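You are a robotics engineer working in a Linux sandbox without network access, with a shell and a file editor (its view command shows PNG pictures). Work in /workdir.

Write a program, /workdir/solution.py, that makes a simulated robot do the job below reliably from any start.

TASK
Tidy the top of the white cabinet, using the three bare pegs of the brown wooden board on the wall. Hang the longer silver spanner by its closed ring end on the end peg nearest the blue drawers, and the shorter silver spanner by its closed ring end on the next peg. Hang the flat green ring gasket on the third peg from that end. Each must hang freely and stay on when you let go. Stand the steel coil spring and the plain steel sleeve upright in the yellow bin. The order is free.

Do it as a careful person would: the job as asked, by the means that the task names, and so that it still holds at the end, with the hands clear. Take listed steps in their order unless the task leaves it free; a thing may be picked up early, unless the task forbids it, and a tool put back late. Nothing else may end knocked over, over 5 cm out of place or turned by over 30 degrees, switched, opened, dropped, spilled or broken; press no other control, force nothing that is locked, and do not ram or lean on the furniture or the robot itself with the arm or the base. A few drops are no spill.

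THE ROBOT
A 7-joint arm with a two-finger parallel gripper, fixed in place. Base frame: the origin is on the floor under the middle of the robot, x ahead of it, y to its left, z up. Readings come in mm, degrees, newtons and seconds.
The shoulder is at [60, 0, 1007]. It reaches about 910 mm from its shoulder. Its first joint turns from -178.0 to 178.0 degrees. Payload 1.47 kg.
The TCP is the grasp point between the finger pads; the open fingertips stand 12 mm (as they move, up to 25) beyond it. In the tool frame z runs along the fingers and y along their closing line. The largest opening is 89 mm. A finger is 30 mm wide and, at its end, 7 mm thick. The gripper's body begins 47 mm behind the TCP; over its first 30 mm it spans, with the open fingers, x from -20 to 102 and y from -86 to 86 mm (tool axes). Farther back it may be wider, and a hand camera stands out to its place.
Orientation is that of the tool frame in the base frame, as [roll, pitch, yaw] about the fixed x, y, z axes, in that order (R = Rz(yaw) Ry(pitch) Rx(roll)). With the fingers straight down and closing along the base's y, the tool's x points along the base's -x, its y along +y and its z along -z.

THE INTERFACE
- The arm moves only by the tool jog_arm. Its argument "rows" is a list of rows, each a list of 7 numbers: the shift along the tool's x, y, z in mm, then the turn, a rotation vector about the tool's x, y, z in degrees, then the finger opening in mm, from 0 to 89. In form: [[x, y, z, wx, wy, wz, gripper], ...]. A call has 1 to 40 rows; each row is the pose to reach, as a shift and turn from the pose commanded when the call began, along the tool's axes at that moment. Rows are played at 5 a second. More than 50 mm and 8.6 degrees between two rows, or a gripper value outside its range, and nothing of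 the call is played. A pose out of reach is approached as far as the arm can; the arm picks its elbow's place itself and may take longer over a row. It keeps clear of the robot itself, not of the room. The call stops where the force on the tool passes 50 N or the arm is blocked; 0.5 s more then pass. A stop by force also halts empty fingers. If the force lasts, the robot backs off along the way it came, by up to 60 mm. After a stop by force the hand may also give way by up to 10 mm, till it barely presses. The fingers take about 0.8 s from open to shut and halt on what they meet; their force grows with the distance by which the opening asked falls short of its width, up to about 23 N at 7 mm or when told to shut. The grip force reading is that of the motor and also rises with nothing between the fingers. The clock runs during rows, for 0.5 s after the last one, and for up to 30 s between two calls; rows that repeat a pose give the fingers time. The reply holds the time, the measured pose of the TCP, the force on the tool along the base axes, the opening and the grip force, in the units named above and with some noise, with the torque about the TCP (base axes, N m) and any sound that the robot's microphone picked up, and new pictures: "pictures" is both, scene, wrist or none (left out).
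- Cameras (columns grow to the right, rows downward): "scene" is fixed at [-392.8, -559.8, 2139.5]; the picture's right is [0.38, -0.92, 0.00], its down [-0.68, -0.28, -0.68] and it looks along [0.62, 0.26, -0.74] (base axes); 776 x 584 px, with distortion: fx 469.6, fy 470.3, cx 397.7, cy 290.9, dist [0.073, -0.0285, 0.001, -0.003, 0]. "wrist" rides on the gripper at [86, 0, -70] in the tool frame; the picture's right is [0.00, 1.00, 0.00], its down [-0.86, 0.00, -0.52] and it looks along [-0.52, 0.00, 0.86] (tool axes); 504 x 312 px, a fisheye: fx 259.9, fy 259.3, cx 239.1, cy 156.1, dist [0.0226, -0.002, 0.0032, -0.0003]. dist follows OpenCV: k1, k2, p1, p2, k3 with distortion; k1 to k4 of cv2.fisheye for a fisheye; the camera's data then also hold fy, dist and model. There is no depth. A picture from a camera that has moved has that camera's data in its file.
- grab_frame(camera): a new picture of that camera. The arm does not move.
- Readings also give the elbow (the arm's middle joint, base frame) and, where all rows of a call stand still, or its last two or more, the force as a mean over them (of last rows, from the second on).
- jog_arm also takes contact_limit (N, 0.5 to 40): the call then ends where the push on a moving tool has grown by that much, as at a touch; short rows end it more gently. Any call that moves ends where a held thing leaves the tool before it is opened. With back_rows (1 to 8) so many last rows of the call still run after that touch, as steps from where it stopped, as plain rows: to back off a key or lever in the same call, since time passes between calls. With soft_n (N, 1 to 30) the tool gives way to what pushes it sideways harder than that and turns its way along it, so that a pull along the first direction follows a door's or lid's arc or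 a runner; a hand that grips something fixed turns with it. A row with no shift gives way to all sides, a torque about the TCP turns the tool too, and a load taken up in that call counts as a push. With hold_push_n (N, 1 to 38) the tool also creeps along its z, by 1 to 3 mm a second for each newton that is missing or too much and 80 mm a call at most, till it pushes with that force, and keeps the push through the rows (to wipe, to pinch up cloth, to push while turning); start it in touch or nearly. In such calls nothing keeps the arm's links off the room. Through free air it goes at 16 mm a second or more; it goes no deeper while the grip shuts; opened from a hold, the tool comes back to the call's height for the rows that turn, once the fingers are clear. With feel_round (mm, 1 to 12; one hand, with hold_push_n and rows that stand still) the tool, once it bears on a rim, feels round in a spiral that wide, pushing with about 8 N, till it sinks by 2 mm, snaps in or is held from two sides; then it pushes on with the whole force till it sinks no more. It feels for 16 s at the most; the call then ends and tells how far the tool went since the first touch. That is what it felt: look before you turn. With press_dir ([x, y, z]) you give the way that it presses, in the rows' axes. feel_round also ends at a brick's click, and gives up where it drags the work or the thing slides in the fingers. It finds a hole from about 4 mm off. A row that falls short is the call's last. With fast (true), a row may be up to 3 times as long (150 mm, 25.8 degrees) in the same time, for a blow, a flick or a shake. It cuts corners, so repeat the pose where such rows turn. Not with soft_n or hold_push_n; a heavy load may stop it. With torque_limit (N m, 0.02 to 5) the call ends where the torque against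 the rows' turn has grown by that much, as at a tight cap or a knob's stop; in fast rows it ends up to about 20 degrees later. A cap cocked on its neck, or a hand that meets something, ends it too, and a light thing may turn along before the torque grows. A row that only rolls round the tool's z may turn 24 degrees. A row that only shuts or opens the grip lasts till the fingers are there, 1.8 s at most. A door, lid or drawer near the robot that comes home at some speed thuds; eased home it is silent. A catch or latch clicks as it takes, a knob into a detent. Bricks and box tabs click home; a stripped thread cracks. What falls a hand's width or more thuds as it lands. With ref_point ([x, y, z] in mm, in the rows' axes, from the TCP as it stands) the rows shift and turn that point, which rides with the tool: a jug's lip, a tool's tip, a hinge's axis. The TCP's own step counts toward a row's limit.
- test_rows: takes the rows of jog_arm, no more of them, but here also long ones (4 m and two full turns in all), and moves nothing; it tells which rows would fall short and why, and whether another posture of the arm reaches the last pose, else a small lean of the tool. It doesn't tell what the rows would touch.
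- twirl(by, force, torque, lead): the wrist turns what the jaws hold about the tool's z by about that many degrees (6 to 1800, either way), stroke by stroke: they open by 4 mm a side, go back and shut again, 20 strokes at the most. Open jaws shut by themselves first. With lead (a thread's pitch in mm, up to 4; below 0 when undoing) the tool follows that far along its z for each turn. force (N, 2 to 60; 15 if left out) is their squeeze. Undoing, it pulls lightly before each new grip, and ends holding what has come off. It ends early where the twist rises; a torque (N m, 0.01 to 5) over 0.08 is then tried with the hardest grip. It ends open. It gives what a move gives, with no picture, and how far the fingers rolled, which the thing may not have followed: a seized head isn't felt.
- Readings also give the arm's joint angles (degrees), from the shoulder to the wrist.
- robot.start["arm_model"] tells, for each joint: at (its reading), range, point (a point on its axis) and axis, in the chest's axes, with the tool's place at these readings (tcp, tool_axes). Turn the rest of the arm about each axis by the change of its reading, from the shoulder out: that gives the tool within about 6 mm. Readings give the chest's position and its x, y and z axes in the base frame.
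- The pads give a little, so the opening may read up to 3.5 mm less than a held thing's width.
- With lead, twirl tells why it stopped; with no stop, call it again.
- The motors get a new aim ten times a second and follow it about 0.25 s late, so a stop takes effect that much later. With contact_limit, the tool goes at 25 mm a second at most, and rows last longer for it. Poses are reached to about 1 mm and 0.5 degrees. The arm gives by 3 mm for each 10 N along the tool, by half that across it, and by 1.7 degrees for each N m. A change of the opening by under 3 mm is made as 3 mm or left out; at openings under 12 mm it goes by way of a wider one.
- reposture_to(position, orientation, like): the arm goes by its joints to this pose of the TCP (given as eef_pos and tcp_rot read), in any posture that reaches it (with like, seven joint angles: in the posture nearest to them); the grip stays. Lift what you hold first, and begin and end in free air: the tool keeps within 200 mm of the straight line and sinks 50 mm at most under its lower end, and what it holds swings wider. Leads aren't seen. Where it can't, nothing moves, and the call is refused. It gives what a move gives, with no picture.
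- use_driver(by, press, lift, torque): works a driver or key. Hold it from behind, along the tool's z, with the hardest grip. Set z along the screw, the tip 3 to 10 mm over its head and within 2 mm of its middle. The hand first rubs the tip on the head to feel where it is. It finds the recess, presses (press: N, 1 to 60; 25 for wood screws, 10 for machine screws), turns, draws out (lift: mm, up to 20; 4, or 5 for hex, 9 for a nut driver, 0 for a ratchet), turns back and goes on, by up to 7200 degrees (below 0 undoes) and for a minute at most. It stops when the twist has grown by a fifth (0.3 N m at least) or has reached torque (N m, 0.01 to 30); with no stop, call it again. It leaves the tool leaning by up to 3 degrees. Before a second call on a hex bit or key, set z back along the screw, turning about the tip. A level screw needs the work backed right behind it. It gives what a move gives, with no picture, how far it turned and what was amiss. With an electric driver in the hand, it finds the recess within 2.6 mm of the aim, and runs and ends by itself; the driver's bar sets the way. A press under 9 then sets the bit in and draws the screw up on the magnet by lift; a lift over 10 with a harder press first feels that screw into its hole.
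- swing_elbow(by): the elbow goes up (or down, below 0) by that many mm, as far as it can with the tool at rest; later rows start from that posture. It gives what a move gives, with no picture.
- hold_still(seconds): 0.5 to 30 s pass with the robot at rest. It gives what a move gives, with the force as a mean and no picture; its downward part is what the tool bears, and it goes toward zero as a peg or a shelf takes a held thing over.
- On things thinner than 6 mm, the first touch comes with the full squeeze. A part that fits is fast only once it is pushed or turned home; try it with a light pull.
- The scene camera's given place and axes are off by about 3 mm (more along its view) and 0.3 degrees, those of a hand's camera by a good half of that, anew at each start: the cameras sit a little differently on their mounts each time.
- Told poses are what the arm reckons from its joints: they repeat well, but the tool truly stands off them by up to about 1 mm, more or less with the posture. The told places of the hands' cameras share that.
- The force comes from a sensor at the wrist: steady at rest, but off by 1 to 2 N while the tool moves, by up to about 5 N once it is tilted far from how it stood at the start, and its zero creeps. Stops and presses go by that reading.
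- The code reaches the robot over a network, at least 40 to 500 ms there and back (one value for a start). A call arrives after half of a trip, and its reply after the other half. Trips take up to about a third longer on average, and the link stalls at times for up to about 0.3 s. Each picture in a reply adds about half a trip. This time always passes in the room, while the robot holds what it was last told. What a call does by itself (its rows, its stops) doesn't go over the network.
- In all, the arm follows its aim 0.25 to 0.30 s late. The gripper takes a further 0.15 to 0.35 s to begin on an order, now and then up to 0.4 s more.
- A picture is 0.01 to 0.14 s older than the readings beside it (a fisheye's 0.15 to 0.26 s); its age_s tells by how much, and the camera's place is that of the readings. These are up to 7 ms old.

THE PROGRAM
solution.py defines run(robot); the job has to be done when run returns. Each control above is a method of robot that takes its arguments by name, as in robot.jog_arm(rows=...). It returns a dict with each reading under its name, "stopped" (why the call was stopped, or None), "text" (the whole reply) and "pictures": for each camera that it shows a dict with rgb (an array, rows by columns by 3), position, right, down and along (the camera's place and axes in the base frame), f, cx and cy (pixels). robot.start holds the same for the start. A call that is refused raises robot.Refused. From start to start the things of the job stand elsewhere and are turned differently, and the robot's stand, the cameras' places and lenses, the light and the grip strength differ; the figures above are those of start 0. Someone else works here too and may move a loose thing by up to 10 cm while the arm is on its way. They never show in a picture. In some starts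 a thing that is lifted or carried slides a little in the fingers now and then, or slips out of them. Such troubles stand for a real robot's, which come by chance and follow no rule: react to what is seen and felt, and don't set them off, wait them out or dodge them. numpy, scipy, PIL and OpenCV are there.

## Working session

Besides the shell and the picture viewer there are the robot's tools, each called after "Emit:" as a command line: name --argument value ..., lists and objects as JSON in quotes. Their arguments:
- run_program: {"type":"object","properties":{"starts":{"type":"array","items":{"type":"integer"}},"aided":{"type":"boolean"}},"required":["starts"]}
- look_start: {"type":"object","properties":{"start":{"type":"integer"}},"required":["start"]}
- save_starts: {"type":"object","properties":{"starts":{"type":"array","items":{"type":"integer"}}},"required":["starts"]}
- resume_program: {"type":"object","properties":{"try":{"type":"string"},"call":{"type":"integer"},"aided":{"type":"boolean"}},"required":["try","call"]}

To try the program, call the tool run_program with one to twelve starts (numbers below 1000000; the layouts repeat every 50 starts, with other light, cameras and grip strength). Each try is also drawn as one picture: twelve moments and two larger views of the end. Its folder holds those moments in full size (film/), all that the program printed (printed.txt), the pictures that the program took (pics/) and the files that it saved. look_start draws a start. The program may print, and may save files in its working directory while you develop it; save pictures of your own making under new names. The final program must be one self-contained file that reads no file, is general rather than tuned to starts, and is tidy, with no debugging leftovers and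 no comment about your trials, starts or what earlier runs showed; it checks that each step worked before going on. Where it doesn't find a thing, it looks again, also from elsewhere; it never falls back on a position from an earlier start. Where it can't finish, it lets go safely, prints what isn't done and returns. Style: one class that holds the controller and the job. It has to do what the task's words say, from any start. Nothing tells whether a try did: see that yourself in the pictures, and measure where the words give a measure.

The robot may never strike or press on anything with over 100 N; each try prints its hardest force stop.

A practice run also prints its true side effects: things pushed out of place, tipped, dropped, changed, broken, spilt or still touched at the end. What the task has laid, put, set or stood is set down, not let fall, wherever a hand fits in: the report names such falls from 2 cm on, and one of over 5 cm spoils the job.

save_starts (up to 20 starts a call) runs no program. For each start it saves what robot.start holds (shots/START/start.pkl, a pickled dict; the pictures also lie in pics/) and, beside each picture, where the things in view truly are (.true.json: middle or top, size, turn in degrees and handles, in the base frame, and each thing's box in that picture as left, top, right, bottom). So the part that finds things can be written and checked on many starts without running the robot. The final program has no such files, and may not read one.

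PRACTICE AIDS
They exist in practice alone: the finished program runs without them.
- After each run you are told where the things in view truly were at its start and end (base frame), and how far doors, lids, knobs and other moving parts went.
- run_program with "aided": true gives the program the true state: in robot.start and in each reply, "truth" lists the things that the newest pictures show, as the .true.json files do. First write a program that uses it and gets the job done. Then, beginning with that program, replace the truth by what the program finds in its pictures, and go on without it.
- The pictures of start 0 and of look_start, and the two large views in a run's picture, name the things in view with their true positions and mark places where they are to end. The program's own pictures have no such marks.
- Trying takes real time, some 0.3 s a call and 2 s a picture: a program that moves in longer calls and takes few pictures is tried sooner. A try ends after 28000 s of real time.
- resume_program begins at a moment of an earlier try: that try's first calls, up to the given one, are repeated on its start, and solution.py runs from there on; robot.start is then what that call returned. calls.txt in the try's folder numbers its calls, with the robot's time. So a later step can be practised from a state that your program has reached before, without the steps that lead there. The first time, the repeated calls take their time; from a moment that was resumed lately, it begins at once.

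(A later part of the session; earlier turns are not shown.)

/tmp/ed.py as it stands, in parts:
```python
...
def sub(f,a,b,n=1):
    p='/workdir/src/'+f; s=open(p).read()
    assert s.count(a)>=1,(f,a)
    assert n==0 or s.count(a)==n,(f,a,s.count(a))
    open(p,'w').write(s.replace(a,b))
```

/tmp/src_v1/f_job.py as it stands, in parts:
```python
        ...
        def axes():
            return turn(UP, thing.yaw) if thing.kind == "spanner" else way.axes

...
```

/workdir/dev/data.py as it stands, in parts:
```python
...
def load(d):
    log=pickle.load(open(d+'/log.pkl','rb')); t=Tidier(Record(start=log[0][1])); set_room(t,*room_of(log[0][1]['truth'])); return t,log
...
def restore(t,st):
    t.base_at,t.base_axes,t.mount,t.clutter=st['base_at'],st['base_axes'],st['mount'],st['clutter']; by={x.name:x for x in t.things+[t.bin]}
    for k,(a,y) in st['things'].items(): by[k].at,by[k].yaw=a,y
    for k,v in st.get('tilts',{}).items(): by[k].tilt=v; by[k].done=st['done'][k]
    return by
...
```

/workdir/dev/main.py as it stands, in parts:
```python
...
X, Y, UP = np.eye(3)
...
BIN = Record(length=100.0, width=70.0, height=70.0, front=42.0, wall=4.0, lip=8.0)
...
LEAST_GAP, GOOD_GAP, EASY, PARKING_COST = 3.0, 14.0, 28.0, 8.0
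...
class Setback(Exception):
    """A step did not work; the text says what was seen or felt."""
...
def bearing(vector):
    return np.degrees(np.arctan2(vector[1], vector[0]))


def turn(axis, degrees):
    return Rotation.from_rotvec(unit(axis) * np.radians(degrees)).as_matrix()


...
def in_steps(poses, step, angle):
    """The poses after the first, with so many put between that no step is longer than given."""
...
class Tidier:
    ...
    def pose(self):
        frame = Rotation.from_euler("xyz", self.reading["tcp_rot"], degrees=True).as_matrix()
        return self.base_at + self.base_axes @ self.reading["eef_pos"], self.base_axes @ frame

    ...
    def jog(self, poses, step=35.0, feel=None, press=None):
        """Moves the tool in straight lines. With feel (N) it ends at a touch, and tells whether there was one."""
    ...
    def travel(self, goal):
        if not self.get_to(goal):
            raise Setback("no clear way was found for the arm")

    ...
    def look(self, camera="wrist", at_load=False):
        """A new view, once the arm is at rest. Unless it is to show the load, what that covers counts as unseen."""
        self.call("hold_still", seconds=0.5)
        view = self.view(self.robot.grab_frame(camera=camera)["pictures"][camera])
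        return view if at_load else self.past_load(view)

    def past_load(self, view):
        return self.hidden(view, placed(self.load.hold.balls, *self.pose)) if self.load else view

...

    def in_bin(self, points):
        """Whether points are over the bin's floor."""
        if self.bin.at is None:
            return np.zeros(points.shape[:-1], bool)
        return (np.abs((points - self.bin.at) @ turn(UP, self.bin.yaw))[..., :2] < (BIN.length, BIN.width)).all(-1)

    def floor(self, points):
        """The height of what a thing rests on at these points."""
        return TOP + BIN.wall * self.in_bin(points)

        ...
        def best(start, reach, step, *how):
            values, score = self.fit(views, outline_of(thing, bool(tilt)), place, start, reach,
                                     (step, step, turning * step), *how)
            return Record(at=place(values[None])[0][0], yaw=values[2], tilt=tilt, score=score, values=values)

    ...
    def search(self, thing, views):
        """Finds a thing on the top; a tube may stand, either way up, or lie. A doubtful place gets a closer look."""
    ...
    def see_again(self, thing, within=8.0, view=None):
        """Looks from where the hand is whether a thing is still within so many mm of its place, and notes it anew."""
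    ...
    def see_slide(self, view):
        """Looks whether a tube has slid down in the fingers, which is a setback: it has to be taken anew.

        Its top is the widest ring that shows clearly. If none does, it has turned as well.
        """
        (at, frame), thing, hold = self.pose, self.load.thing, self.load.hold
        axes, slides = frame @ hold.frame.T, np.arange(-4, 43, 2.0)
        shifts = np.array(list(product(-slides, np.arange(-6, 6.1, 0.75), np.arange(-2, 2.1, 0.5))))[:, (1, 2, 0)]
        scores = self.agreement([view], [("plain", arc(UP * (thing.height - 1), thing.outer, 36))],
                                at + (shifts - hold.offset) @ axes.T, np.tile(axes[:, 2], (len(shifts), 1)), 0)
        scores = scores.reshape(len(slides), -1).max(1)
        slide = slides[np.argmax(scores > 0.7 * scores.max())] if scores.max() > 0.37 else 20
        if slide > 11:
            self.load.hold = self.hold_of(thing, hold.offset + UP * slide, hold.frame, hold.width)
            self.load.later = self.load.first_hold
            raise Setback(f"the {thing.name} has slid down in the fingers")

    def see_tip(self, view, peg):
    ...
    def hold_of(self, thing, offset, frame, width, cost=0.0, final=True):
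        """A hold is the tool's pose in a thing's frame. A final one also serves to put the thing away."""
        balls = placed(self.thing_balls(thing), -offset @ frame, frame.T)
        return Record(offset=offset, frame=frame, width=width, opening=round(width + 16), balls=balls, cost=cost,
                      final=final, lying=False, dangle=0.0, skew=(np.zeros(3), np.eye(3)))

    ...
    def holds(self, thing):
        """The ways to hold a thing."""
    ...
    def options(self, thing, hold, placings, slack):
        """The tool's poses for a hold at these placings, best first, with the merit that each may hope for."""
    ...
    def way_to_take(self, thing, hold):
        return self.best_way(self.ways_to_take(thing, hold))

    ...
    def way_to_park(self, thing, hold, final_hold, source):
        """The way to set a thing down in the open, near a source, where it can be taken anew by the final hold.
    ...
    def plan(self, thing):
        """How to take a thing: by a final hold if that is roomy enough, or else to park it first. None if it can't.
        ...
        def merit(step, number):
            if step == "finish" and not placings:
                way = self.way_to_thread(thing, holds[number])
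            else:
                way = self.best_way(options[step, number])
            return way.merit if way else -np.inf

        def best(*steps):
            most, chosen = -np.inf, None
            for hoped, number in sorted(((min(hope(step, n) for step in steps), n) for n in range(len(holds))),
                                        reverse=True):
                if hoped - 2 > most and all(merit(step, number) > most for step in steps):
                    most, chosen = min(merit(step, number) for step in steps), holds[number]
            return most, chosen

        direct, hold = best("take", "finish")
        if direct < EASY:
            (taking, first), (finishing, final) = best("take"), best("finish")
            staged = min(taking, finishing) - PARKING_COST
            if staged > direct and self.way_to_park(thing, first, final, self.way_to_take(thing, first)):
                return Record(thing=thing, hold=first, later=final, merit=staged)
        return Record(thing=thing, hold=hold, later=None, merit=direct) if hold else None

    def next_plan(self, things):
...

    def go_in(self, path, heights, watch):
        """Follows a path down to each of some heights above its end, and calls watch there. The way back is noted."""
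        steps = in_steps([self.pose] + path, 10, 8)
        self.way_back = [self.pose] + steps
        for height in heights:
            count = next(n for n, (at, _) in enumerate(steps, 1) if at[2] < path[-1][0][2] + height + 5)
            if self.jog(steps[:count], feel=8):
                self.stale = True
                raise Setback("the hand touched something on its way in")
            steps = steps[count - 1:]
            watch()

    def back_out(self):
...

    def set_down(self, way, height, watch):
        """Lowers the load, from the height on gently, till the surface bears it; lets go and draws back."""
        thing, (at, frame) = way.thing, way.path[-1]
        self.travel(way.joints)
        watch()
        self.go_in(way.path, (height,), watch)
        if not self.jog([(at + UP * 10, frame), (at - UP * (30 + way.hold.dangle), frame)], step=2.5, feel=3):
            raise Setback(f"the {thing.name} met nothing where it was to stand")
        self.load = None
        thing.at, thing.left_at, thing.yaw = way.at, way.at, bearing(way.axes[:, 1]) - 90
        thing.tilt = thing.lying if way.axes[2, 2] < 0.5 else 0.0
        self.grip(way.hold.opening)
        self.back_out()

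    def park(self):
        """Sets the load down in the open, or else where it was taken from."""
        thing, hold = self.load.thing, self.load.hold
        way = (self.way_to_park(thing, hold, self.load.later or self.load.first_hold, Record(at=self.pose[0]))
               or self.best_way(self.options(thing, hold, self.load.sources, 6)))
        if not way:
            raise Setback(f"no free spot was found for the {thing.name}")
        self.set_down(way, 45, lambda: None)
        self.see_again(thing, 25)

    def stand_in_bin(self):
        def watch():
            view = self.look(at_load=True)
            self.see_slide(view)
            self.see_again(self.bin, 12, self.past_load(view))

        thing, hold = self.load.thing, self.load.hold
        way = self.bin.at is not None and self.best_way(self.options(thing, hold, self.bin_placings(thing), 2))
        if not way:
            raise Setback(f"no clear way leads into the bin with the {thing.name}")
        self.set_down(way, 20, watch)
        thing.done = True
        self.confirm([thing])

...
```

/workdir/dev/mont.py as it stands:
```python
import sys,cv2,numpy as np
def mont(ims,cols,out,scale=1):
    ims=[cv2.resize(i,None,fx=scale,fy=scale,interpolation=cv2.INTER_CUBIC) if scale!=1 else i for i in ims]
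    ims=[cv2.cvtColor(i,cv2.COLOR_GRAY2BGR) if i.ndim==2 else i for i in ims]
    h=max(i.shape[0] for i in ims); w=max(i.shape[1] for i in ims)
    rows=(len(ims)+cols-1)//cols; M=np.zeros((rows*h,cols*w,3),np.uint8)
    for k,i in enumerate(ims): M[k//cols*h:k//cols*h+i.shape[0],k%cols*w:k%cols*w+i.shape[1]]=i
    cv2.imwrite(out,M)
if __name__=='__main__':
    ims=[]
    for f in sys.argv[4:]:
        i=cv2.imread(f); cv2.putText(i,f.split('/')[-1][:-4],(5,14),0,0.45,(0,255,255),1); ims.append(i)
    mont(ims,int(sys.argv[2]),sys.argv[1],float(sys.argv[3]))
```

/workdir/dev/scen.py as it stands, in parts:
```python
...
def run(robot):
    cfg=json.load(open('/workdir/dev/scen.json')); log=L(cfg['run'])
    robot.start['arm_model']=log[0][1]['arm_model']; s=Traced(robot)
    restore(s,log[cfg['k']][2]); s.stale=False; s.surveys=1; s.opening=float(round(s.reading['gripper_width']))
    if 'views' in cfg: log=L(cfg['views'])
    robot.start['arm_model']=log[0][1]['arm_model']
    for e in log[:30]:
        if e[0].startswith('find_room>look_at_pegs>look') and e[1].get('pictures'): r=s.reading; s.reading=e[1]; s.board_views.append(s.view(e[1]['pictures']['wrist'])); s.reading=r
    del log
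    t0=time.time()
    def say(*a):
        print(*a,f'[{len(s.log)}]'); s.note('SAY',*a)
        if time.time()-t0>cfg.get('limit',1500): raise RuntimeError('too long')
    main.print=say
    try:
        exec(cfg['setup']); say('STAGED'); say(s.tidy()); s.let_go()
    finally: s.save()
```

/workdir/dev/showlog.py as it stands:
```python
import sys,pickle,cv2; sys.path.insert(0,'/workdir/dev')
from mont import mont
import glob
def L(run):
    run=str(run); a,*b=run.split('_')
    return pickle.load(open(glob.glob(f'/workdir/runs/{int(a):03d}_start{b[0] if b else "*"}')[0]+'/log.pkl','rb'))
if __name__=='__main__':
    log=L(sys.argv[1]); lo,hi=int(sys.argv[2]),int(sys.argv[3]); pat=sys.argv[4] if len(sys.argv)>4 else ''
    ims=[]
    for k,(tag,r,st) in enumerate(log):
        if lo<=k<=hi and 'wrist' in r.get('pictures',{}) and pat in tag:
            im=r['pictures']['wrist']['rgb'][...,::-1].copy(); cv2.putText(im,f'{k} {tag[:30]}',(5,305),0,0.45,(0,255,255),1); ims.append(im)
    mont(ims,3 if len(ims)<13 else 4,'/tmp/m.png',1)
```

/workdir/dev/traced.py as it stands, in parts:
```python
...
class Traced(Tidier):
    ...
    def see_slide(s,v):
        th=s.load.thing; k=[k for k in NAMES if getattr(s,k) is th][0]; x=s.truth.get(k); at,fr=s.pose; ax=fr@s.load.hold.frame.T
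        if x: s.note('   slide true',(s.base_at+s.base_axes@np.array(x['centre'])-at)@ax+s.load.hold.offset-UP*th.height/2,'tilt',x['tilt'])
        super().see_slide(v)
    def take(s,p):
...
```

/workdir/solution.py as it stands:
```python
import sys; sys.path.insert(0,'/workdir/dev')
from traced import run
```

```bash
cd /workdir; grep -E "^(33[0-9]|34[0-4]) " runs/047_start109/calls.log | sed 's/>in_halves>sweep//g; s/ real.*//' | cut -c1-200; python - <<'E'
import sys; sys.path.insert(0,'dev')
from showlog import L
import cv2, numpy as np
log=L('47_109')
for k in (341,342,343): print(log[k][1].get('text'))
from mont import mont
ims=[log[k][1]['pictures']['wrist']['rgb'][...,::-1].copy() for k in range(330,360) if 'wrist' in log[k][1].get('pictures',{})]
mont(ims[:4],2,'/tmp/m.png',1)
E
ls runs/047_start109/film
```

```text
331 take>look ['wrist']
332 stand_in_bin>set_down>travel>get_to>sweep>jog jog 5 t 627.3 at [ -26.2 -925.4 1120.4] q [-130  -23   42  126   64   41  -64] F [0.2, -0.5, -3.1] w 42.9  
333 stand_in_bin>set_down>travel>get_to>sweep rep 0 t 628.3 at [ -24.5 -924.9 1120.1] q [-126  -21   39  126   62   39  -63] F [0.9, -0.6, -2.9] w 42.9  
334 stand_in_bin>set_down>travel>get_to>sweep rep 0 t 629.4 at [ -10.4 -937.7 1136.4] q [-120  -15   32  120   59   40  -64] F [0.5, -0.6, -3.4] w 42.9  
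335 stand_in_bin>set_down>travel>get_to>sweep rep 0 t 630.5 at [   3.2 -955.7 1136.7] q [-105   -8   19  116   54   39  -64] F [0.2, -1.0, -3.0] w 42.9  
336 stand_in_bin>set_down>travel>get_to>sweep>jog jog 5 t 632.3 at [  32.4 -993.4 1116.6] q [-104    4   18  106   49   42  -68] F [0.5, -1.2, -3.0] w 42.9  
337 stand_in_bin>set_down>travel>get_to>sweep rep 0 t 633.3 at [  32.4 -993.4 1116.4] q [-104    4   18  106   49   42  -68] F [0.6, -1.0, -3.1] w 42.9  
338 stand_in_bin>set_down>travel>get_to>sweep rep 0 t 634.5 at [   46.9 -1012.1  1097.8] q [-97  10  10 100  48  43 -70] F [0.6, -0.7, -3.2] w 42.9  
339 stand_in_bin>set_down>travel>get_to>sweep rep 0 t 635.8 at [   62.8 -1025.1  1074.1] q [-86  15  -2  95  46  45 -72] F [0.8, -1.0, -2.7] w 42.9  
341 stand_in_bin>set_down>watch>look ['wrist']
342 stand_in_bin>set_down>go_in>jog jog 25 t 646.0 at [  217.5 -1018.   1024.6] q [-77  43  -2  62  40  43 -58] F [0.6, -0.7, -3.1] w 42.6 stopped in row 23: the force on the tool changed by as much a
343 back_out>jog jog 21 t 650.8 at [   61.1 -1024.6  1074.5] q [-85  15  -3  95  46  45 -72] F [0.4, -0.5, 0.2] w 33.4 stopped in row 21: the held thing left the tool; the commanded pose is now the me
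344 back_out>jog jog 1 t 651.7 at [   62.5 -1025.3  1074.6] q [-85  15  -3  95  46  46 -72] F [0.7, -0.8, -0.1] w 33.4  
taken
time: 646.0
eef_pos: [289.4, -761.7, 1024.6]
tcp_rot: [-179.8, -45.3, -42.2]
force: [0.6, -0.7, -3.1]
wrist_torque: [0.12, 0.07, 0.01]
gripper_width: 42.6
finger_force: 23.2
joint angles: [-77.3, 43.3, -1.7, 61.8, 40.0, 42.9, -58.1]
elbow: [111.0, -233.9, 1183.9]
joints allow a turn about the tool's z of: [240.0, -150.0]
chest position: [-0.0, -0.3, 1007.0]
chest axes: [[1.0, 0.0, 0.0], [0.0, 1.0, 0.0001], [0.0, -0.0001, 1.0]]
stopped in row 23: the force on the tool changed by as much as was asked; the commanded pose now lies on the row's line, as far along as the tool got
time: 650.8
eef_pos: [174.1, -655.8, 1074.5]
tcp_rot: [179.9, -44.9, -42.0]
force: [0.4, -0.5, 0.2]
wrist_torque: [0.08, 0.04, 0.01]
gripper_width: 33.4
finger_force: 0.1
joint angles: [-85.2, 15.0, -2.7, 95.0, 46.2, 45.3, -71.9]
elbow: [67.9, -126.3, 1277.2]
joints allow a turn about the tool's z of: [250.0, -100.0]
chest position: [-0.0, -0.2, 1007.0]
chest axes: [[1.0, 0.0, 0.0], [0.0, 1.0, 0.0], [0.0, 0.0, 1.0]]
heard: thud
stopped in row 21: the held thing left the tool; the commanded pose is now the measured one
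00_0s.png
01_21s.png
02_70s.png
03_98s.png
04_124s.png
05_159s.png
06_225s.png
07_280s.png
08_365s.png
09_461s.png
10_654s.png
11_765s.png
```

View /tmp/m.png

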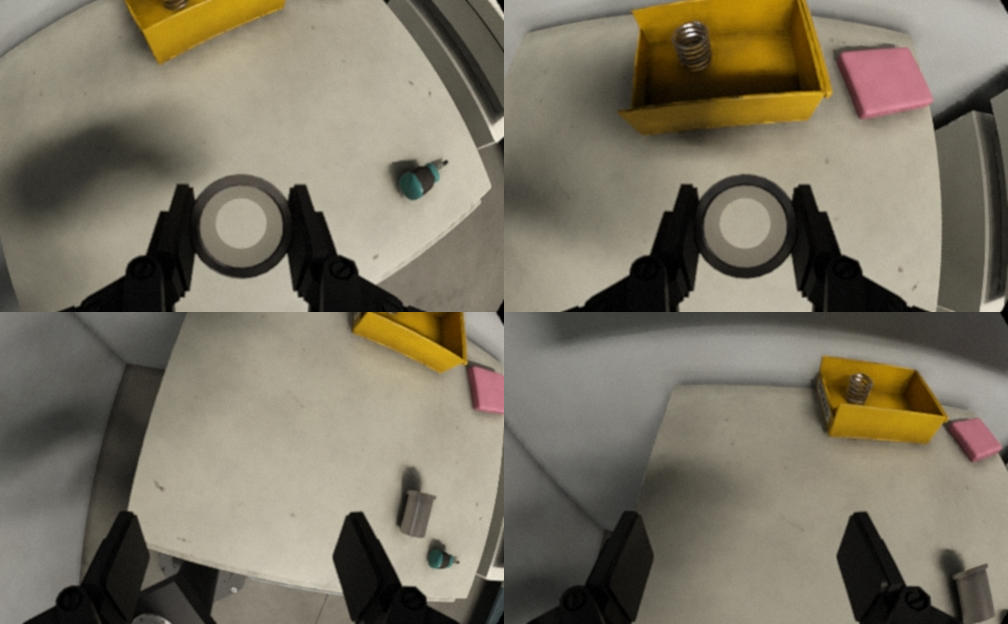

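```bash
cd /workdir; python - <<'E'
import glob,re
n=0
for f in sorted(glob.glob('runs/*/calls.log')):
    L=open(f).read().split('\n')
    for i,l in enumerate(L):
        if 'slide true' in l:
            n+=1; v=[float(x) for x in re.search(r'\[(.*)\]',l).group(1).split()]
            if max(map(abs,v))>3 or 'slid down' in L[i+1]: print(f.split('/')[1],l,L[i-1][:50],L[i+1][:60] if 'SAY' in L[i+1] else '')
print(n)
E
awk '/^PLAN (sleeve|coil)/{f=1} f' runs/047_start106/calls.log | grep -E "SAY|PLAN|TRUTH|slide|left the|spring|take>grip jog|back_out" | grep -v "see_around spring" | sed 's/>in_halves>sweep//g; s/ real.*//' | cut -c1-170 | head -90
```

```text
017_start13    slide true [26.5 -1.1 -9.7] tilt 15 415 stand_in_bin>set_down>watch>look ['wrist'] 
017_start13    slide true [ 20.7  -0.8 -11.3] tilt 5 418 stand_in_bin>set_down>go_in>watch>look ['wrist 
019_start13    slide true [-0.4 -0.8  0. ] tilt 0 173 take>look ['wrist'] SAY Setback: the sleeve has slid down in the fingers.
019_start13    slide true [-3.4 -0.4  0.1] tilt 0 223 take>look ['wrist'] 
019_start13    slide true [-3.9  0.1 -0.5] tilt 0 228 stand_in_bin>set_down>watch>look ['wrist'] 
019_start13    slide true [-3.5 -0.6 -0. ] tilt 0 231 stand_in_bin>set_down>go_in>watch>look ['wrist 
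019_start14    slide true [-0.8  0.  -6.3] tilt 0 178 stand_in_bin>set_down>watch>look ['wrist'] 
019_start14    slide true [-0.3 -0.3 -6.2] tilt 1 181 stand_in_bin>set_down>go_in>watch>look ['wrist 
020_start15    slide true [-0.3  0.8 -3.2] tilt 2 223 stand_in_bin>set_down>go_in>watch>look ['wrist 
020_start16    slide true [-4.6  0.2  0.7] tilt 0 309 take>look ['wrist'] 
020_start16    slide true [-4.   0.2  0.6] tilt 0 312 stand_in_bin>set_down>watch>look ['wrist'] 
020_start16    slide true [-4.3 -1.   0.5] tilt 0 315 stand_in_bin>set_down>go_in>watch>look ['wrist 
020_start17    slide true [4.7 0.  0.3] tilt 1 206 take>look ['wrist'] 
020_start17    slide true [-3.1  0.1  0.5] tilt 0 228 take>look ['wrist'] 
020_start17    slide true [-3.5 -0.2  0.4] tilt 0 232 stand_in_bin>set_down>watch>look ['wrist'] 
021_start23    slide true [ -0.    0.1 -22. ] tilt 0 164 take>look ['wrist'] SAY Setback: the sleeve has slid down in the fingers.
022_start13    slide true [-0.2 -0.7  0.2] tilt 1 189 take>look ['wrist'] SAY Setback: the sleeve has slid down in the fingers.
022_start13    slide true [-0.7 -0.6  0.2] tilt 0 243 take>look ['wrist'] SAY Setback: the sleeve has slid down in the fingers.
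022_start13    slide true [-0.7 -0.5 -0.1] tilt 1 265 take>look ['wrist'] SAY Setback: the sleeve has slid down in the fingers.
022_start24    slide true [-2.   0.7 -4.4] tilt 2 295 take>look ['wrist'] 
022_start24    slide true [-3.4  0.4 -4.7] tilt 1 299 stand_in_bin>set_down>watch>look ['wrist'] 
022_start24    slide true [-3.   1.4 -4.4] tilt 2 302 stand_in_bin>set_down>go_in>watch>look ['wrist 
022_start67    slide true [-4.5 -1.8 -0.1] tilt 1 337 take>look ['wrist'] 
022_start67    slide true [-4.4 -1.6  0.6] tilt 0 341 stand_in_bin>set_down>watch>look ['wrist'] 
022_start67    slide true [-4.  -1.5  0.3] tilt 0 344 stand_in_bin>set_down>go_in>watch>look ['wrist 
030_start52    slide true [-3.2 -1.6  0.7] tilt 0 205 take>look ['wrist'] 
030_start52    slide true [-3.6 -1.   0.1] tilt 0 209 stand_in_bin>set_down>watch>look ['wrist'] 
030_start52    slide true [-3.1 -0.7 -0.8] tilt 0 212 stand_in_bin>set_down>go_in>watch>look ['wrist 
030_start57    slide true [-3.8 -0.   0.2] tilt 179 319 stand_in_bin>set_down>watch>look ['wrist'] 
032_start31    slide true [ 0.4 -0.1 -3.4] tilt 1 222 stand_in_bin>set_down>go_in>watch>look ['wrist 
032_start33    slide true [-3.5  0.   0.1] tilt 0 203 take>look ['wrist'] 
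032_start33    slide true [-3.6 -0.1  0.6] tilt 0 206 stand_in_bin>set_down>watch>look ['wrist'] 
032_start33    slide true [-3.5 -0.2 -0.2] tilt 0 209 stand_in_bin>set_down>go_in>watch>look ['wrist 
041_start83    slide true [-5.   0.3  0. ] tilt 0 259 take>look ['wrist'] 
041_start83    slide true [-5.3  0.6 -1.1] tilt 0 263 stand_in_bin>set_down>watch>look ['wrist'] 
041_start83    slide true [-4.7 -0.2 -1.1] tilt 0 266 stand_in_bin>set_down>go_in>watch>look ['wrist 
041_start87    slide true [ -1.7  -0.1 -20.5] tilt 0 286 take>look ['wrist'] SAY Setback: the sleeve has slid down in the fingers.
041_start88    slide true [-3.2  0.5 -0.1] tilt 0 239 take>look ['wrist'] 
041_start88    slide true [-3.1  0.5 -0.5] tilt 0 243 stand_in_bin>set_down>watch>look ['wrist'] 
041_start88    slide true [-3.3 -0.6 -0.8] tilt 0 246 stand_in_bin>set_down>go_in>watch>look ['wrist 
041_start89    slide true [ 0.1 -0.5 -3.3] tilt 0 244 stand_in_bin>set_down>watch>look ['wrist'] 
041_start89    slide true [ 0.2 -0.1 -4. ] tilt 1 247 stand_in_bin>set_down>go_in>watch>look ['wrist 
047_start102    slide true [-3.7 -0.6  0.3] tilt 0 240 take>look ['wrist'] 
047_start102    slide true [-4.5 -0.1  0.1] tilt 0 244 stand_in_bin>set_down>watch>look ['wrist'] 
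047_start102    slide true [-4.  -0.8  0.1] tilt 0 247 stand_in_bin>set_down>go_in>watch>look ['wrist 
047_start103    slide true [ 3.5 -0.2 -1.4] tilt 0 227 take>look ['wrist'] 
047_start103    slide true [ 3.5 -0.7 -1.2] tilt 0 239 stand_in_bin>set_down>go_in>watch>look ['wrist 
420
PLAN coil spring tilt 40  cost 5 merit 31 
187 take>grip jog 4 t 348.2 at [  91.3 -844.8 1038.4] q [-12   3 -13 120   2  17  -2] F [0.2, 0.0, -0.5] w 59.6  
   locate take>see_around>see_again spring 1 0.39 [ 289.7 -939.8  900. ] 0 tilt 0/0 err [ 0.8  0.2 -0. ]
   locate take>go_in>see_around>see_again spring 1 0.40 [ 288.6 -939.8  900. ] 0 tilt 0/0 err [-0.3  0.2 -0. ]
   locate take>go_in>see_around>see_again spring 1 0.34 [ 287.8 -937.6  900. ] 0 tilt 0/0 err [-1.   2.5 -0. ]
197 take>grip jog 4 t 368.1 at [ 283.1 -935.3  938.9] q [-20  53  -8  60  11  27  -6] F [0.0, -0.7, -0.1] w 44.0  
198 take>back_out>jog jog 28 t 372.4 at [ 163.5 -880.8 1019.1] q [-15  19 -11 102   8  19  -6] F [0.5, 0.2, -0.2] w 33.7 stopped in row 18: the held thing left the tool; 
SAY Setback: the coil spring left the fingers.
199 back_out>jog jog 10 t 375.1 at [  91.6 -845.2 1038.4] q [-12   3 -13 119   2  18  -2] F [0.4, -0.3, -0.5] w 33.7  
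   TRUTH moved spring [815.0, -355.0, 925.0] [755.0, -287.0, 922.0] tilt 90
   locate survey>search spring 5 0.26 [  116.5 -1012.    900. ] 0 tilt 0/90 err [-112.8 -140.5    3. ]
   locate survey>search spring 5 0.38 [ 207.9 -881.8  921.5] 28 tilt 90/90 err [ 0.7  1.3 -0.5] -1
PLAN sleeve tilt 45  cost 9 merit 27 
220 take>grip jog 4 t 426.0 at [  74.9 -745.4 1069.8] q [-16  -9  -1 128  31  19 -40] F [0.4, 0.0, -0.6] w 59.6  
230 take>grip jog 4 t 444.7 at [ 264.9 -756.   969.5] q [-11  32  -2  92  32  14 -37] F [1.2, 0.6, 0.5] w 43.1  
231 take>back_out>jog jog 27 t 450.9 at [  74.7 -746.2 1069.3] q [-16  -9  -1 128  32  19 -40] F [0.4, -0.1, -4.0] w 43.1  
   slide true [0.4 0.3 0.4] tilt 1
   slide true [ 0.4  0.8 -0.4] tilt 0
   slide true [0.1 0.3 0.2] tilt 1
247 stand_in_bin>set_down>back_out>jog jog 13 t 481.6 at [   41.1 -1147.1  1073.9] q [-45  28  -3  83   2  25  -1] F [0.2, -0.5, -0.3] w 59.6  
PLAN coil spring tilt 90e LYING cost 11 merit 17 park
253 take>grip jog 4 t 497.1 at [ 112.6 -646.4 1035.4] q [ -5   8  12 105 -46  59 -90] F [0.1, -0.4, 0.1] w 65.6  
   locate take>see_around>see_again spring 1 0.35 [ 205.9 -882.1  921.5] 32 tilt 90/90 err [-2.1  2.4 -0.5] 3
   locate take>go_in>see_around>see_again spring 1 0.41 [ 203.7 -878.1  921.5] 37 tilt 90/90 err [-5.6  8.4 -0.5] 8
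   locate take>go_in>see_around>see_again spring 1 0.43 [ 208.3 -884.5  921.5] 39 tilt 90/90 err [-1.5  2.6 -0.5] 10
263 take>grip jog 4 t 517.5 at [ 220.3 -859.7  935.7] q [ -23   36    6   85  -47   33 -113] F [0.2, -0.2, -0.2] w 49.9  
264 take>back_out>jog jog 32 t 524.6 at [ 111.8 -647.  1035.9] q [ -4   8  11 105 -46  59 -90] F [0.4, -0.4, -0.8] w 49.9  
265 park>set_down>travel>get_to>sweep>jog jog 10 t 528.5 at [ -76.4 -644.3 1039.9] q [-10 -17   1 122   0  74 -90] F [-0.1, 0.1, -0.1] w 39.6 stopped in row 10: the held 
SAY Setback: the coil spring left the fingers.
   TRUTH moved spring [755.0, -287.0, 922.0] [461.0, -40.0, 922.0] tilt 90
   locate survey>search spring 5 0.26 [   78.8 -1008.2   904. ] 0 tilt 0/90 err [ 143.2 -384.     7. ]
   locate survey>search spring 5 0.31 [  79.4 -983.7  925.5] -96 tilt 90/90 err [ 141.1 -384.3    3.5] -89
   locate survey>search spring 6 0.24 [   80.8 -1002.5   900. ] 0 tilt 0/90 err [ 145.2 -378.3    3. ]
   locate survey>search spring 6 0.30 [   -5.9 -1027.2   925.5] -11 tilt 90/90 err [  83.  -408.     3.5] -4
   locate survey>search spring 7 0.23 [   13.5 -1023.2   904. ] 0 tilt 0/90 err [  77.9 -399.     7. ]
   locate survey>search spring 7 0.31 [   -5.9 -1027.2   925.5] -11 tilt 90/90 err [  83.  -408.     3.5] -4
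PLAN coil spring tilt 90e LYING cost 10 merit 5 park
291 take>grip jog 4 t 601.3 at [   21.9 -1017.4  1043.8] q [ -36   35   -5   57   -6   83 -117] F [0.2, 0.0, 0.1] w 66.0  
   locate take>see_around>see_again spring 1 0.21 [    2.5 -1040.3   925.5] -22 tilt 90/90 err [  90.1 -425.4    3.5] -15
SAY Setback: the coil spring is not seen where it was.
   locate survey>search spring 5 0.25 [ -62.2 -629.8  900. ] 0 tilt 0/90 err [ 2.1 -5.6  3. ]
   locate survey>search spring 5 0.31 [ -88.8 -621.3  921.5] 354 tilt 90/90 err [ 0.4  0.2 -0.5] 1
   locate survey>search spring 6 0.24 [ -61.  -627.5  900. ] 0 tilt 0/90 err [ 3.3 -3.3  3. ]
   locate survey>search spring 6 0.36 [ -88.2 -620.3  921.5] -6 tilt 90/90 err [ 1.   1.1 -0.5] 1
PLAN coil spring tilt 75 LYING cost 4 merit 24 park
318 take>grip jog 4 t 666.4 at [ -54.8 -624.6 1034.2] q [ -5   0   0 104   0  91   1] F [-0.2, 0.3, -0.1] w 60.1  
   locate take>see_around>see_again spring 1 0.44 [ -89.5 -621.6  921.5] -7 tilt 90/90 err [-0.4 -0.6 -0.5] -0
   TRUTH moved spring [461.0, -40.0, 922.0] [410.0, -83.0, 922.0] tilt 90
   locate take>go_in>see_around>see_again spring 1 0.13 [ -94.4 -615.9  921.5] -1 tilt 90/90 err [46.  50.6 -0.5] -79
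SAY Setback: the coil spring is not seen where it was.
324 back_out>jog jog 6 t 674.5 at [ -55.4 -624.6 1034.4] q [ -5   0   0 104   0  91   0] F [0.1, 0.2, -0.2] w 60.1  
   locate survey>search spring 5 0.25 [  107.8 -1005.2   900. ] 0 tilt 0/90 err [ 223.1 -338.3    3. ]
   locate survey>search spring 5 0.35 [-107.4 -642.1  921.5] -102 tilt 90/90 err [ 2.7  0.4 -0.5] -0
SAY Setback: the coil spring can't be taken.
   locate survey>search spring 5 0.27 [-108.5 -671.5  900. ] 0 tilt 0/90 err [ 6.8 -4.5  3. ]
   locate survey>search spring 5 0.33 [-104.7 -641.9  921.5] -109 tilt 90/90 err [ 2.6  1.4 -0.5] -7
   locate survey>search spring 5 0.27 [-108.5 -671.5  900. ] 0 tilt 0/90 err [ 6.8 -4.5  3. ]
   locate survey>search spring 5 0.33 [-104.7 -641.9  921.5] -109 tilt 90/90 err [ 2.6  1.4 -0.5] -7
   locate survey>search spring 6 0.25 [-120.8 -666.8  900. ] 0 tilt 0/90 err [-5.5  0.3  3. ]
   locate survey>search spring 6 0.35 [-106.6 -641.2  921.5] -107 tilt 90/90 err [ 1.3  2.  -0.5] -5
PLAN coil spring tilt 36f LYING cost 6 merit 20 park
367 take>grip jog 4 t 763.7 at [-118.7 -680.3 1029.8] q [ -53  -10    7  127   46   94 -130] F [0.1, 0.6, -0.5] w 60.1  
   locate take>see_around>see_again spring 1 0.38 [-110.9 -643.2  921.5] -102 tilt 90/90 err [-0.8 -0.7 -0.5] 0
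   locate take>go_in>see_around>see_again spring 1 0.43 [-112.5 -642.4  921.5] -101 tilt 90/90 err [-1.9  0.1 -0.5] 1
   locate take>go_in>see_around>see_again spring 1 0.38 [-110.4 -639.5  921.5] -100 tilt 90/90 err [ 0.5  2.9 -0.5] 2
377 take>grip jog 4 t 776.9 at [-118.1 -679.4  930.4] q [ -50    3    7  130   43   86 -141] F [0.0, 0.6, -0.4] w 42.9  
378 take>back_out>jog jog 15 t 780.7 at [ -66.7 -706.9 1030.2] q [ -49    1    6  116   47   93 -127] F [0.0, 0.3, -1.1] w 42.9  
389 park>set_down>back_out>jog jog 11 t 804.7 at [ -67.4 -716.6 1041.9] q [  28  -47  -40  148  -52   43 -142] F [0.1, -0.1, -0.6] w 60.1  
   TRUTH moved spring [410.0, -83.0, 922.0] [467.0, -137.0, 925.0] tilt 180
   locate park>see_again spring 1 0.38 [ -63.8 -719.4  900. ] -19 tilt 0/180 err [-5.5  1.7  0. ]
PLAN coil spring tilt 12  cost 4 merit 33 
393 take>grip jog 4 t 812.2 at [ -66.1 -718.9 1053.1] q [-17 -21  -1 127  -1  62   0] F [-0.2, 0.0, -0.2] w 60.1  
   locate take>see_around>see_again spring 1 0.40 [ -55.5 -721.8  900. ] -19 tilt 0/180 err [ 2.8 -0.8  0. ]
SAY Setback: the coil spring is not seen where it was.
   locate survey>search spring 5 0.42 [ -57.5 -720.8  900. ] 0 tilt 0/180 err [0.8 0.5 0. ]
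PLAN coil spring tilt 12  cost 6 merit 33 
416 take>grip jog 4 t 851.0 at [ -59.9 -719.8 1052.8] q [-19 -20   1 126   0  62   0] F [0.3, 0.2, -0.2] w 60.1  
   locate take>see_around>see_again spring 1 0.41 [ -55.4 -722.2  900. ] 0 tilt 0/180 err [ 2.9 -1.   0. ]
   locate take>go_in>see_around>see_again spring 1 0.38 [ -55.8 -721.9  900. ] 0 tilt 0/180 err [ 2.5 -0.7  0. ]
   locate take>go_in>see_around>see_again spring 1 0.43 [ -55.4 -721.1  900. ] 0 tilt 0/180 err [2.9 0.1 0. ]
426 take>grip jog 4 t 864.2 at [ -57.8 -720.1  952.4] q [-19 -15   0 139   0  44   0] F [0.1, 0.1, 0.3] w 42.5  
427 take>back_out>jog jog 11 t 867.2 at [ -59.3 -720.7 1052.9] q [-19 -19   0 126   0  62   1] F [0.3, 0.2, -1.1] w 42.5  
   slide true [-2.7  0.4  0. ] tilt 180
   slide true [-2.1  0.3  0.6] tilt 180
   slide true [-3.   0.   0.4] tilt 180
441 stand_in_bin>set_down>back_out>jog jog 14 t 893.6 at [   40.3 -1049.6  1057.1] q [-42  37  -2  54   1  77  -1] F [0.3, 0.2, -0.3] w 60.1  
   locate stand_in_bin>confirm>seen_done spring 1 0.51 [   68.1 -1074.2   904. ] -43 tilt 0/180 err [-0.2 -0.8  0. ]
   locate confirm>seen_done spring 1 0.51 [   68.1 -1074.2   904. ] -43 tilt 0/180 err [-0.2 -0.8  0. ]
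SAY All is done.
```

```bash
cd /workdir; python - <<'E'
exec(open('/tmp/ed.py').read())
sub('e_plan.py','''                    most, chosen = min(merit(step, number) for step in steps), holds[number]
            return most, chosen

        direct, hold = best("take", "finish")
        if direct < EASY:
            (taking, first), (finishing, final) = best("take"), best("finish")
            staged = min(taking, finishing) - PARKING_COST
            if staged > direct and self.way_to_park(thing, first, final, self.way_to_take(thing, first)):
                return Record(thing=thing, hold=first, later=final, merit=staged)
        return Record(thing=thing, hold=hold, later=None, merit=direct) if hold else None
''','''                    most, chosen = min(merit(step, number) for step in steps), number
            return most, chosen

        direct, only = best("take", "finish")
        for _ in range(5 if direct < EASY else 0):
            (taking, first), (finishing, final) = best("take"), best("finish")
            staged = min(taking, finishing) - PARKING_COST
            if staged <= direct:
                break
            if self.way_to_park(thing, holds[first], holds[final], self.way_to_take(thing, holds[first])):
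                return Record(thing=thing, hold=holds[first], later=holds[final], merit=staged)
            options["take", first] = []
        return None if only is None else Record(thing=thing, hold=holds[only], later=None, merit=direct)
''')
sub('f_job.py','''    def go_in(self, path, heights, watch):
        """Follows a path down to each of some heights above its end, and calls watch there. The way back is noted."""
        steps = in_steps([self.pose] + path, 10, 8)
        self.way_back = [self.pose] + steps
        for height in heights:
            count = next(n for n, (at, _) in enumerate(steps, 1) if at[2] < path[-1][0][2] + height + 5)
            if self.jog(steps[:count], feel=8):
                self.stale = True
                raise Setback("the hand touched something on its way in")
            steps = steps[count - 1:]
            watch()
''','''    def go_in(self, path, heights, watch, stride=None):
        """Follows a path down to some heights above its end, and tells what is left of it. The way back is noted.

        At each height, or else after each stride (cm), watch is called; it may end the way there.
        """
        steps = in_steps([self.pose] + path, 10, 8)
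        self.way_back = [self.pose] + steps
        stops = [next(n for n, (at, _) in enumerate(steps) if at[2] < path[-1][0][2] + height + 5)
                 for height in heights]
        stops = range(stops[-1] % stride, stops[-1] + 1, stride) if stride else stops
        for first, last in zip([0, *stops], stops):
            if self.jog(steps[first:last + 1], feel=8):
                self.stale = True
                raise Setback("the hand touched something on its way in")
            if watch():
                break
        return steps[last + 1:]
''')
sub('f_job.py','''    def set_down(self, way, height, watch):
        """Lowers the load, from the height on gently, till the surface bears it; lets go and draws back."""
        thing, (at, frame) = way.thing, way.path[-1]
        self.travel(way.joints)
        watch()
        self.go_in(way.path, (height,), watch)
        if not self.jog([(at + UP * 10, frame), (at - UP * (30 + way.hold.dangle), frame)], step=2.5, feel=3):
            raise Setback(f"the {thing.name} met nothing where it was to stand")
        self.load = None
        thing.at, thing.left_at, thing.yaw = way.at, way.at, bearing(way.axes[:, 1]) - 90
        thing.tilt''','''    def set_down(self, way, height, watch=lambda: None, stride=None):
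        """Lowers the load, from the height on gently, till the surface bears it; lets go and draws back."""
        thing, (at, frame) = way.thing, way.path[-1]
        self.travel(way.joints)
        watch()
        rest = self.go_in(way.path, (height,), watch, stride)
        if not self.jog(rest + [(at - UP * (30 + way.hold.dangle), frame)], step=2.5, feel=3):
            raise Setback(f"the {thing.name} met nothing where it was to stand")
        self.load = None
        thing.at = thing.left_at = way.at + (self.pose[0] - at) * (1, 1, 0)
        thing.yaw = bearing(way.axes[:, 1]) - 90
        thing.tilt''')
sub('f_job.py','''self.set_down(way, 45, lambda: None)''','''self.set_down(way, 45)''')
sub('f_job.py','''    def stand_in_bin(self):
        def watch():
            view = self.look(at_load=True)
            self.see_slide(view)
            self.see_again(self.bin, 12, self.past_load(view))
''','''    def stand_in_bin(self):
        """Takes the load into the bin in short strides, since a load that slides down would shove the bin along.

        If it has slid once it is within the walls, it is set down there all the same.
        """
        def watch():
            view = self.look(at_load=True)
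            slid, (at, frame) = self.see_slide(view), self.pose
            if slid and not self.in_bin(at - frame @ (hold.offset @ hold.frame), thing.foot):
                raise Setback(f"the {thing.name} has slid down in the fingers")
            self.see_again(self.bin, 12, self.past_load(view))
            return slid
''')
sub('f_job.py','''        self.set_down(way, 20, watch)''','''        self.set_down(way, 20, watch, 4)''')
sub('d_see.py','''        """Looks whether a tube has slid down in the fingers, which is a setback: it has to be taken anew.
''','''        """Tells whether a tube is seen to have slid down in the fingers; it then has to be taken anew.
''')
sub('d_see.py','''            raise Setback(f"the {thing.name} has slid down in the fingers")
''','''        return slide > 11
''')
sub('d_see.py','''    def in_bin(self, points):
        """Whether points are over the bin's floor."""''','''    def in_bin(self, points, margin=0.0):
        """Whether points are over the bin's floor, by a margin."""''')
sub('d_see.py','''        return (np.abs((points - self.bin.at) @ turn(UP, self.bin.yaw))[..., :2] < (BIN.length, BIN.width)).all(-1)''','''        offsets = np.abs((points - self.bin.at) @ turn(UP, self.bin.yaw))[..., :2]
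        return (offsets + margin < (BIN.length, BIN.width)).all(-1)''')
E
sed -i 's/        super().see_slide(v)/        r=super().see_slide(v)\n        if r: s.note("SAY slid")\n        return r/' dev/traced.py
python dev/off.py; awk 'length>120' dev/main.py; cat dev/data.py
```

```text
import sys,glob,pickle; sys.path.insert(0,'/workdir/dev')
from off import *
from lib import room_of
from mont import mont
def runs(*nums): return [d for n in nums for d in sorted(glob.glob(f'/workdir/runs/{n:03d}_start*'),key=lambda d:int(d.split('start')[1]))]
def load(d):
    log=pickle.load(open(d+'/log.pkl','rb')); t=Tidier(Record(start=log[0][1])); set_room(t,*room_of(log[0][1]['truth'])); return t,log
def truths(t,r): return {k:true_pose(t,k,x) for k,n in NAMES.items() for x in r.get('truth',[]) if x['name']==n}
def getview(t,entry,cam='wrist',load=None):
    t.reading=entry[1]; t.load=load; return t.view(entry[1]['pictures'][cam])
def draw(t,view,outline,at,axes,s=2,im=None,col=(0,0,255),gain=1):
    if im is None:
        im=cv2.resize(np.clip(view.rgb[...,::-1]*float(gain),0,255).astype(np.uint8),None,fx=s,fy=s,interpolation=cv2.INTER_CUBIC)
        m=cv2.resize((view.depth<1e5).astype(np.uint8),None,fx=s,fy=s,interpolation=cv2.INTER_NEAREST)
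        cv2.drawContours(im,cv2.findContours(m,cv2.RETR_LIST,cv2.CHAIN_APPROX_SIMPLE)[0],-1,(255,128,0),1)
    eye,cam=t.camera(view)
    if axes is None: axes=UP
    if axes.ndim==1: axes=aim(axes,at-eye+1e-6)
    for look,sm in outline:
        P=at+sm[:,0]@axes.T; ok=(((P-eye)*(sm[:,2]@axes.T)).sum(1)<=0)&(((P-eye)*(sm[:,3]@axes.T)).sum(1)>=0)
        u,v=pixels(view,(P[ok]-eye)@cam)
        for a,b in zip(u,v):
            if abs(a)<2000 and abs(b)<2000: cv2.circle(im,(int(((a+.5)*s-.5)*16),int(((b+.5)*s-.5)*16)),16,col,-1,cv2.LINE_AA,4)
    return im
def restore(t,st):
    t.base_at,t.base_axes,t.mount,t.clutter=st['base_at'],st['base_axes'],st['mount'],st['clutter']; by={x.name:x for x in t.things+[t.bin]}
    for k,(a,y) in st['things'].items(): by[k].at,by[k].yaw=a,y
    for k,v in st.get('tilts',{}).items(): by[k].tilt=v; by[k].done=st['done'][k]
    return by
def pics(log,cam='wrist'): return [(i,e) for i,e in enumerate(log) if i and cam in e[1].get('pictures',{})]
def rectified(t,v,at,axes,xr,yr,z,s=5):
    xs=np.arange(*xr,1/s); ys=np.arange(*yr,1/s); P=np.stack(np.meshgrid(xs,ys,[z]),-1)[:,:,0]@axes.T+at; eye,cam=t.camera(v)
    u,w=pixels(v,(P-eye)@cam); return cv2.remap(v.rgb[...,::-1].copy(),u.astype(np.float32),w.astype(np.float32),cv2.INTER_CUBIC)
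```

```bash
cd /workdir; cat > dev/scen.json <<'E'
{"run":"47_109","k":331,"limit":1500,"setup":"n,off,fr=log_load; th=s.sleeve; h=s.hold_of(th,off,fr,44); s.opening=33.5; s.load=Record(thing=th,hold=h,first_hold=h,later=None,width=42.9,sources=[],tries=0); th.left_at=s.pose[0]"}
E
sed -i "s/    restore(s,log\[cfg\['k'\]\]\[2\]);/    log_load=log[cfg['k']][2]['load']; restore(s,log[cfg['k']][2]);/" dev/scen.py; grep -n log_load dev/scen.py | cut -c1-100
echo "import sys; sys.path.insert(0,'/workdir/dev')
from scen import run" > solution.py
python - <<'E'
import sys; sys.path.insert(0,'dev')
from data import *
import time
t,log=load('runs/047_start106'); restore(t,log[343][2]); t.reading=log[342][1]; t.stale=False
s=t.spring; s.at,s.yaw,s.tilt=np.array([-107.4,-642.1,921.5]),-102,90
for seed in range(3):
    t.random=np.random.default_rng(seed); s.misses=2; t0=time.time(); p=t.plan(s); print(p and (p.merit,p.hold.cost,p.hold.lying),time.time()-t0)
E
```

```text
32:    log_load=log[cfg['k']][2]['load']; restore(s,log[cfg['k']][2]); s.stale=False; s.surveys=1; s
(np.float64(21.811822218502506), 0.24763426801541488, False) 3.35115647315979
(np.float64(20.852179886311408), 2.6448191251749895, False) 3.0049960613250732
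(np.float64(25.371450978160127), 2.6723890709735425, False) 3.6806507110595703
```

Emit:
resume_program --try "047_start109" --call 331 --aided true

```text
start 109: the program ran to its end; ended at 817 s after 94 calls; force stops 0; side effects: shrink sleeve tipped; shrink sleeve on the floor; picture: runs/048_start109/film.png
truly, at the start (base frame, mm): twenty-two millimeter ring spanner middle [427.0, -341.0, 903.0], turned -45.0 degrees; seal ring board sixth peg top [827.0, 84.0, 1404.0], turned -135.0 degrees; fourteen millimeter ring spanner middle [307.0, -376.0, 903.0], turned 124.0 degrees; seal ring board fifth peg top [735.0, 176.0, 1404.0], turned -135.0 degrees; ring gasket middle [192.0, -457.0, 901.0], turned -78.0 degrees; seal ring board fourth peg top [643.0, 268.0, 1404.0], turned -135.0 degrees; seal spring middle [417.0, -584.0, 925.0], turned -61.0 degrees; yellow parts bin middle [329.0, -762.0, 935.0], turned 144.0 degrees; sleeve for shrinking middle [633.0, -535.0, 935.0], turned 138.0 degrees; o-ring middle [552.0, 361.0, 1379.0], turned 135.0 degrees; o-ring middle [563.0, 372.0, 1379.0], turned 135.0 degrees
truly, at the end (base frame, mm): twenty-two millimeter ring spanner middle [829.0, 86.0, 1267.0], turned -10.0 degrees; seal ring board sixth peg top [827.0, 84.0, 1404.0], turned -135.0 degrees; fourteen millimeter ring spanner middle [737.0, 178.0, 1311.0], turned -32.0 degrees; seal ring board fifth peg top [735.0, 176.0, 1404.0], turned -135.0 degrees; ring gasket middle [641.0, 266.0, 1374.0], turned -45.0 degrees; seal ring board fourth peg top [643.0, 268.0, 1404.0], turned -135.0 degrees; seal spring middle [389.0, -762.0, 929.0], turned -48.0 degrees; yellow parts bin middle [346.0, -774.0, 935.0], turned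 146.0 degrees; sleeve for shrinking middle [-328.0, -17.0, 24.0], turned -130.0 degrees; o-ring drawer bank number thirty-three drawer middle [396.0, -640.0, 1251.0], slid to 0.0 (shut 0.0, open 158.0); o-ring drawer bank number thirty-four drawer middle [287.0, -750.0, 1251.0], slid to 0.0 (shut 0.0, open 158.0); seal parts cabinet carbon rings drawer middle [190.0, -544.0, 794.0], slid to -0.0 (shut 0.0, open 396.0); packing foam middle [184.0, -919.0, 913.0]; o-ring drawer bank number thirty-two drawer middle [506.0, -531.0, 1251.0], slid to 0.0 (shut 0.0, open 158.0); o-ring drawer bank number thirty-five drawer middle [177.0, -859.0, 1251.0], slid to 0.0 (shut 0.0, open 158.0); o-ring drawer bank number twenty-seven drawer middle [396.0, -640.0, 1346.0], slid to 0.0 (shut 0.0, open 158.0)
truly, parts that move: o-ring drawer bank number thirty-one drawer slides from 0 (shut) to 158 (open) mm: 0 at the start, 0 to 0 on the way, 0 at the end; o-ring drawer bank number twenty-five drawer slides from 0 (shut) to 158 (open) mm: 0 at the start, 0 to 0 on the way, 0 at the end; o-ring drawer bank number thirty-two drawer slides from 0 (shut) to 158 (open) mm: 0 at the start, 0 to 0 on the way, 0 at the end; o-ring drawer bank number nineteen drawer slides from 0 (shut) to 158 (open) mm: 0 at the start, 0 to 0 on the way, 0 at the end; o-ring drawer bank number twenty-six drawer slides from 0 (shut) to 158 (open) mm: 0 at the start, 0 to 0 on the way, 0 at the end; o-ring drawer bank number twenty drawer slides from 0 (shut) to 158 (open) mm: 0 at the start, 0 to 0 on the way, 0 at the end; o-ring drawer bank number thirteen drawer slides from 0 (shut) to 158 (open) mm: 0 at the start, 0 to 0 on the way, 0 at the end; o-ring drawer bank number thirty-three drawer slides from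 0 (shut) to 158 (open) mm: 0 at the start, 0 to 0 on the way, 0 at the end
STAGED [1]
Setback: the yellow bin is not seen where it was. [23]
Setback: the sleeve left the fingers. [25]
Setback: the sleeve is not found. [49]
Setback: the sleeve is not found. [72]
Setback: the sleeve is not found. [95]
False [95]
```

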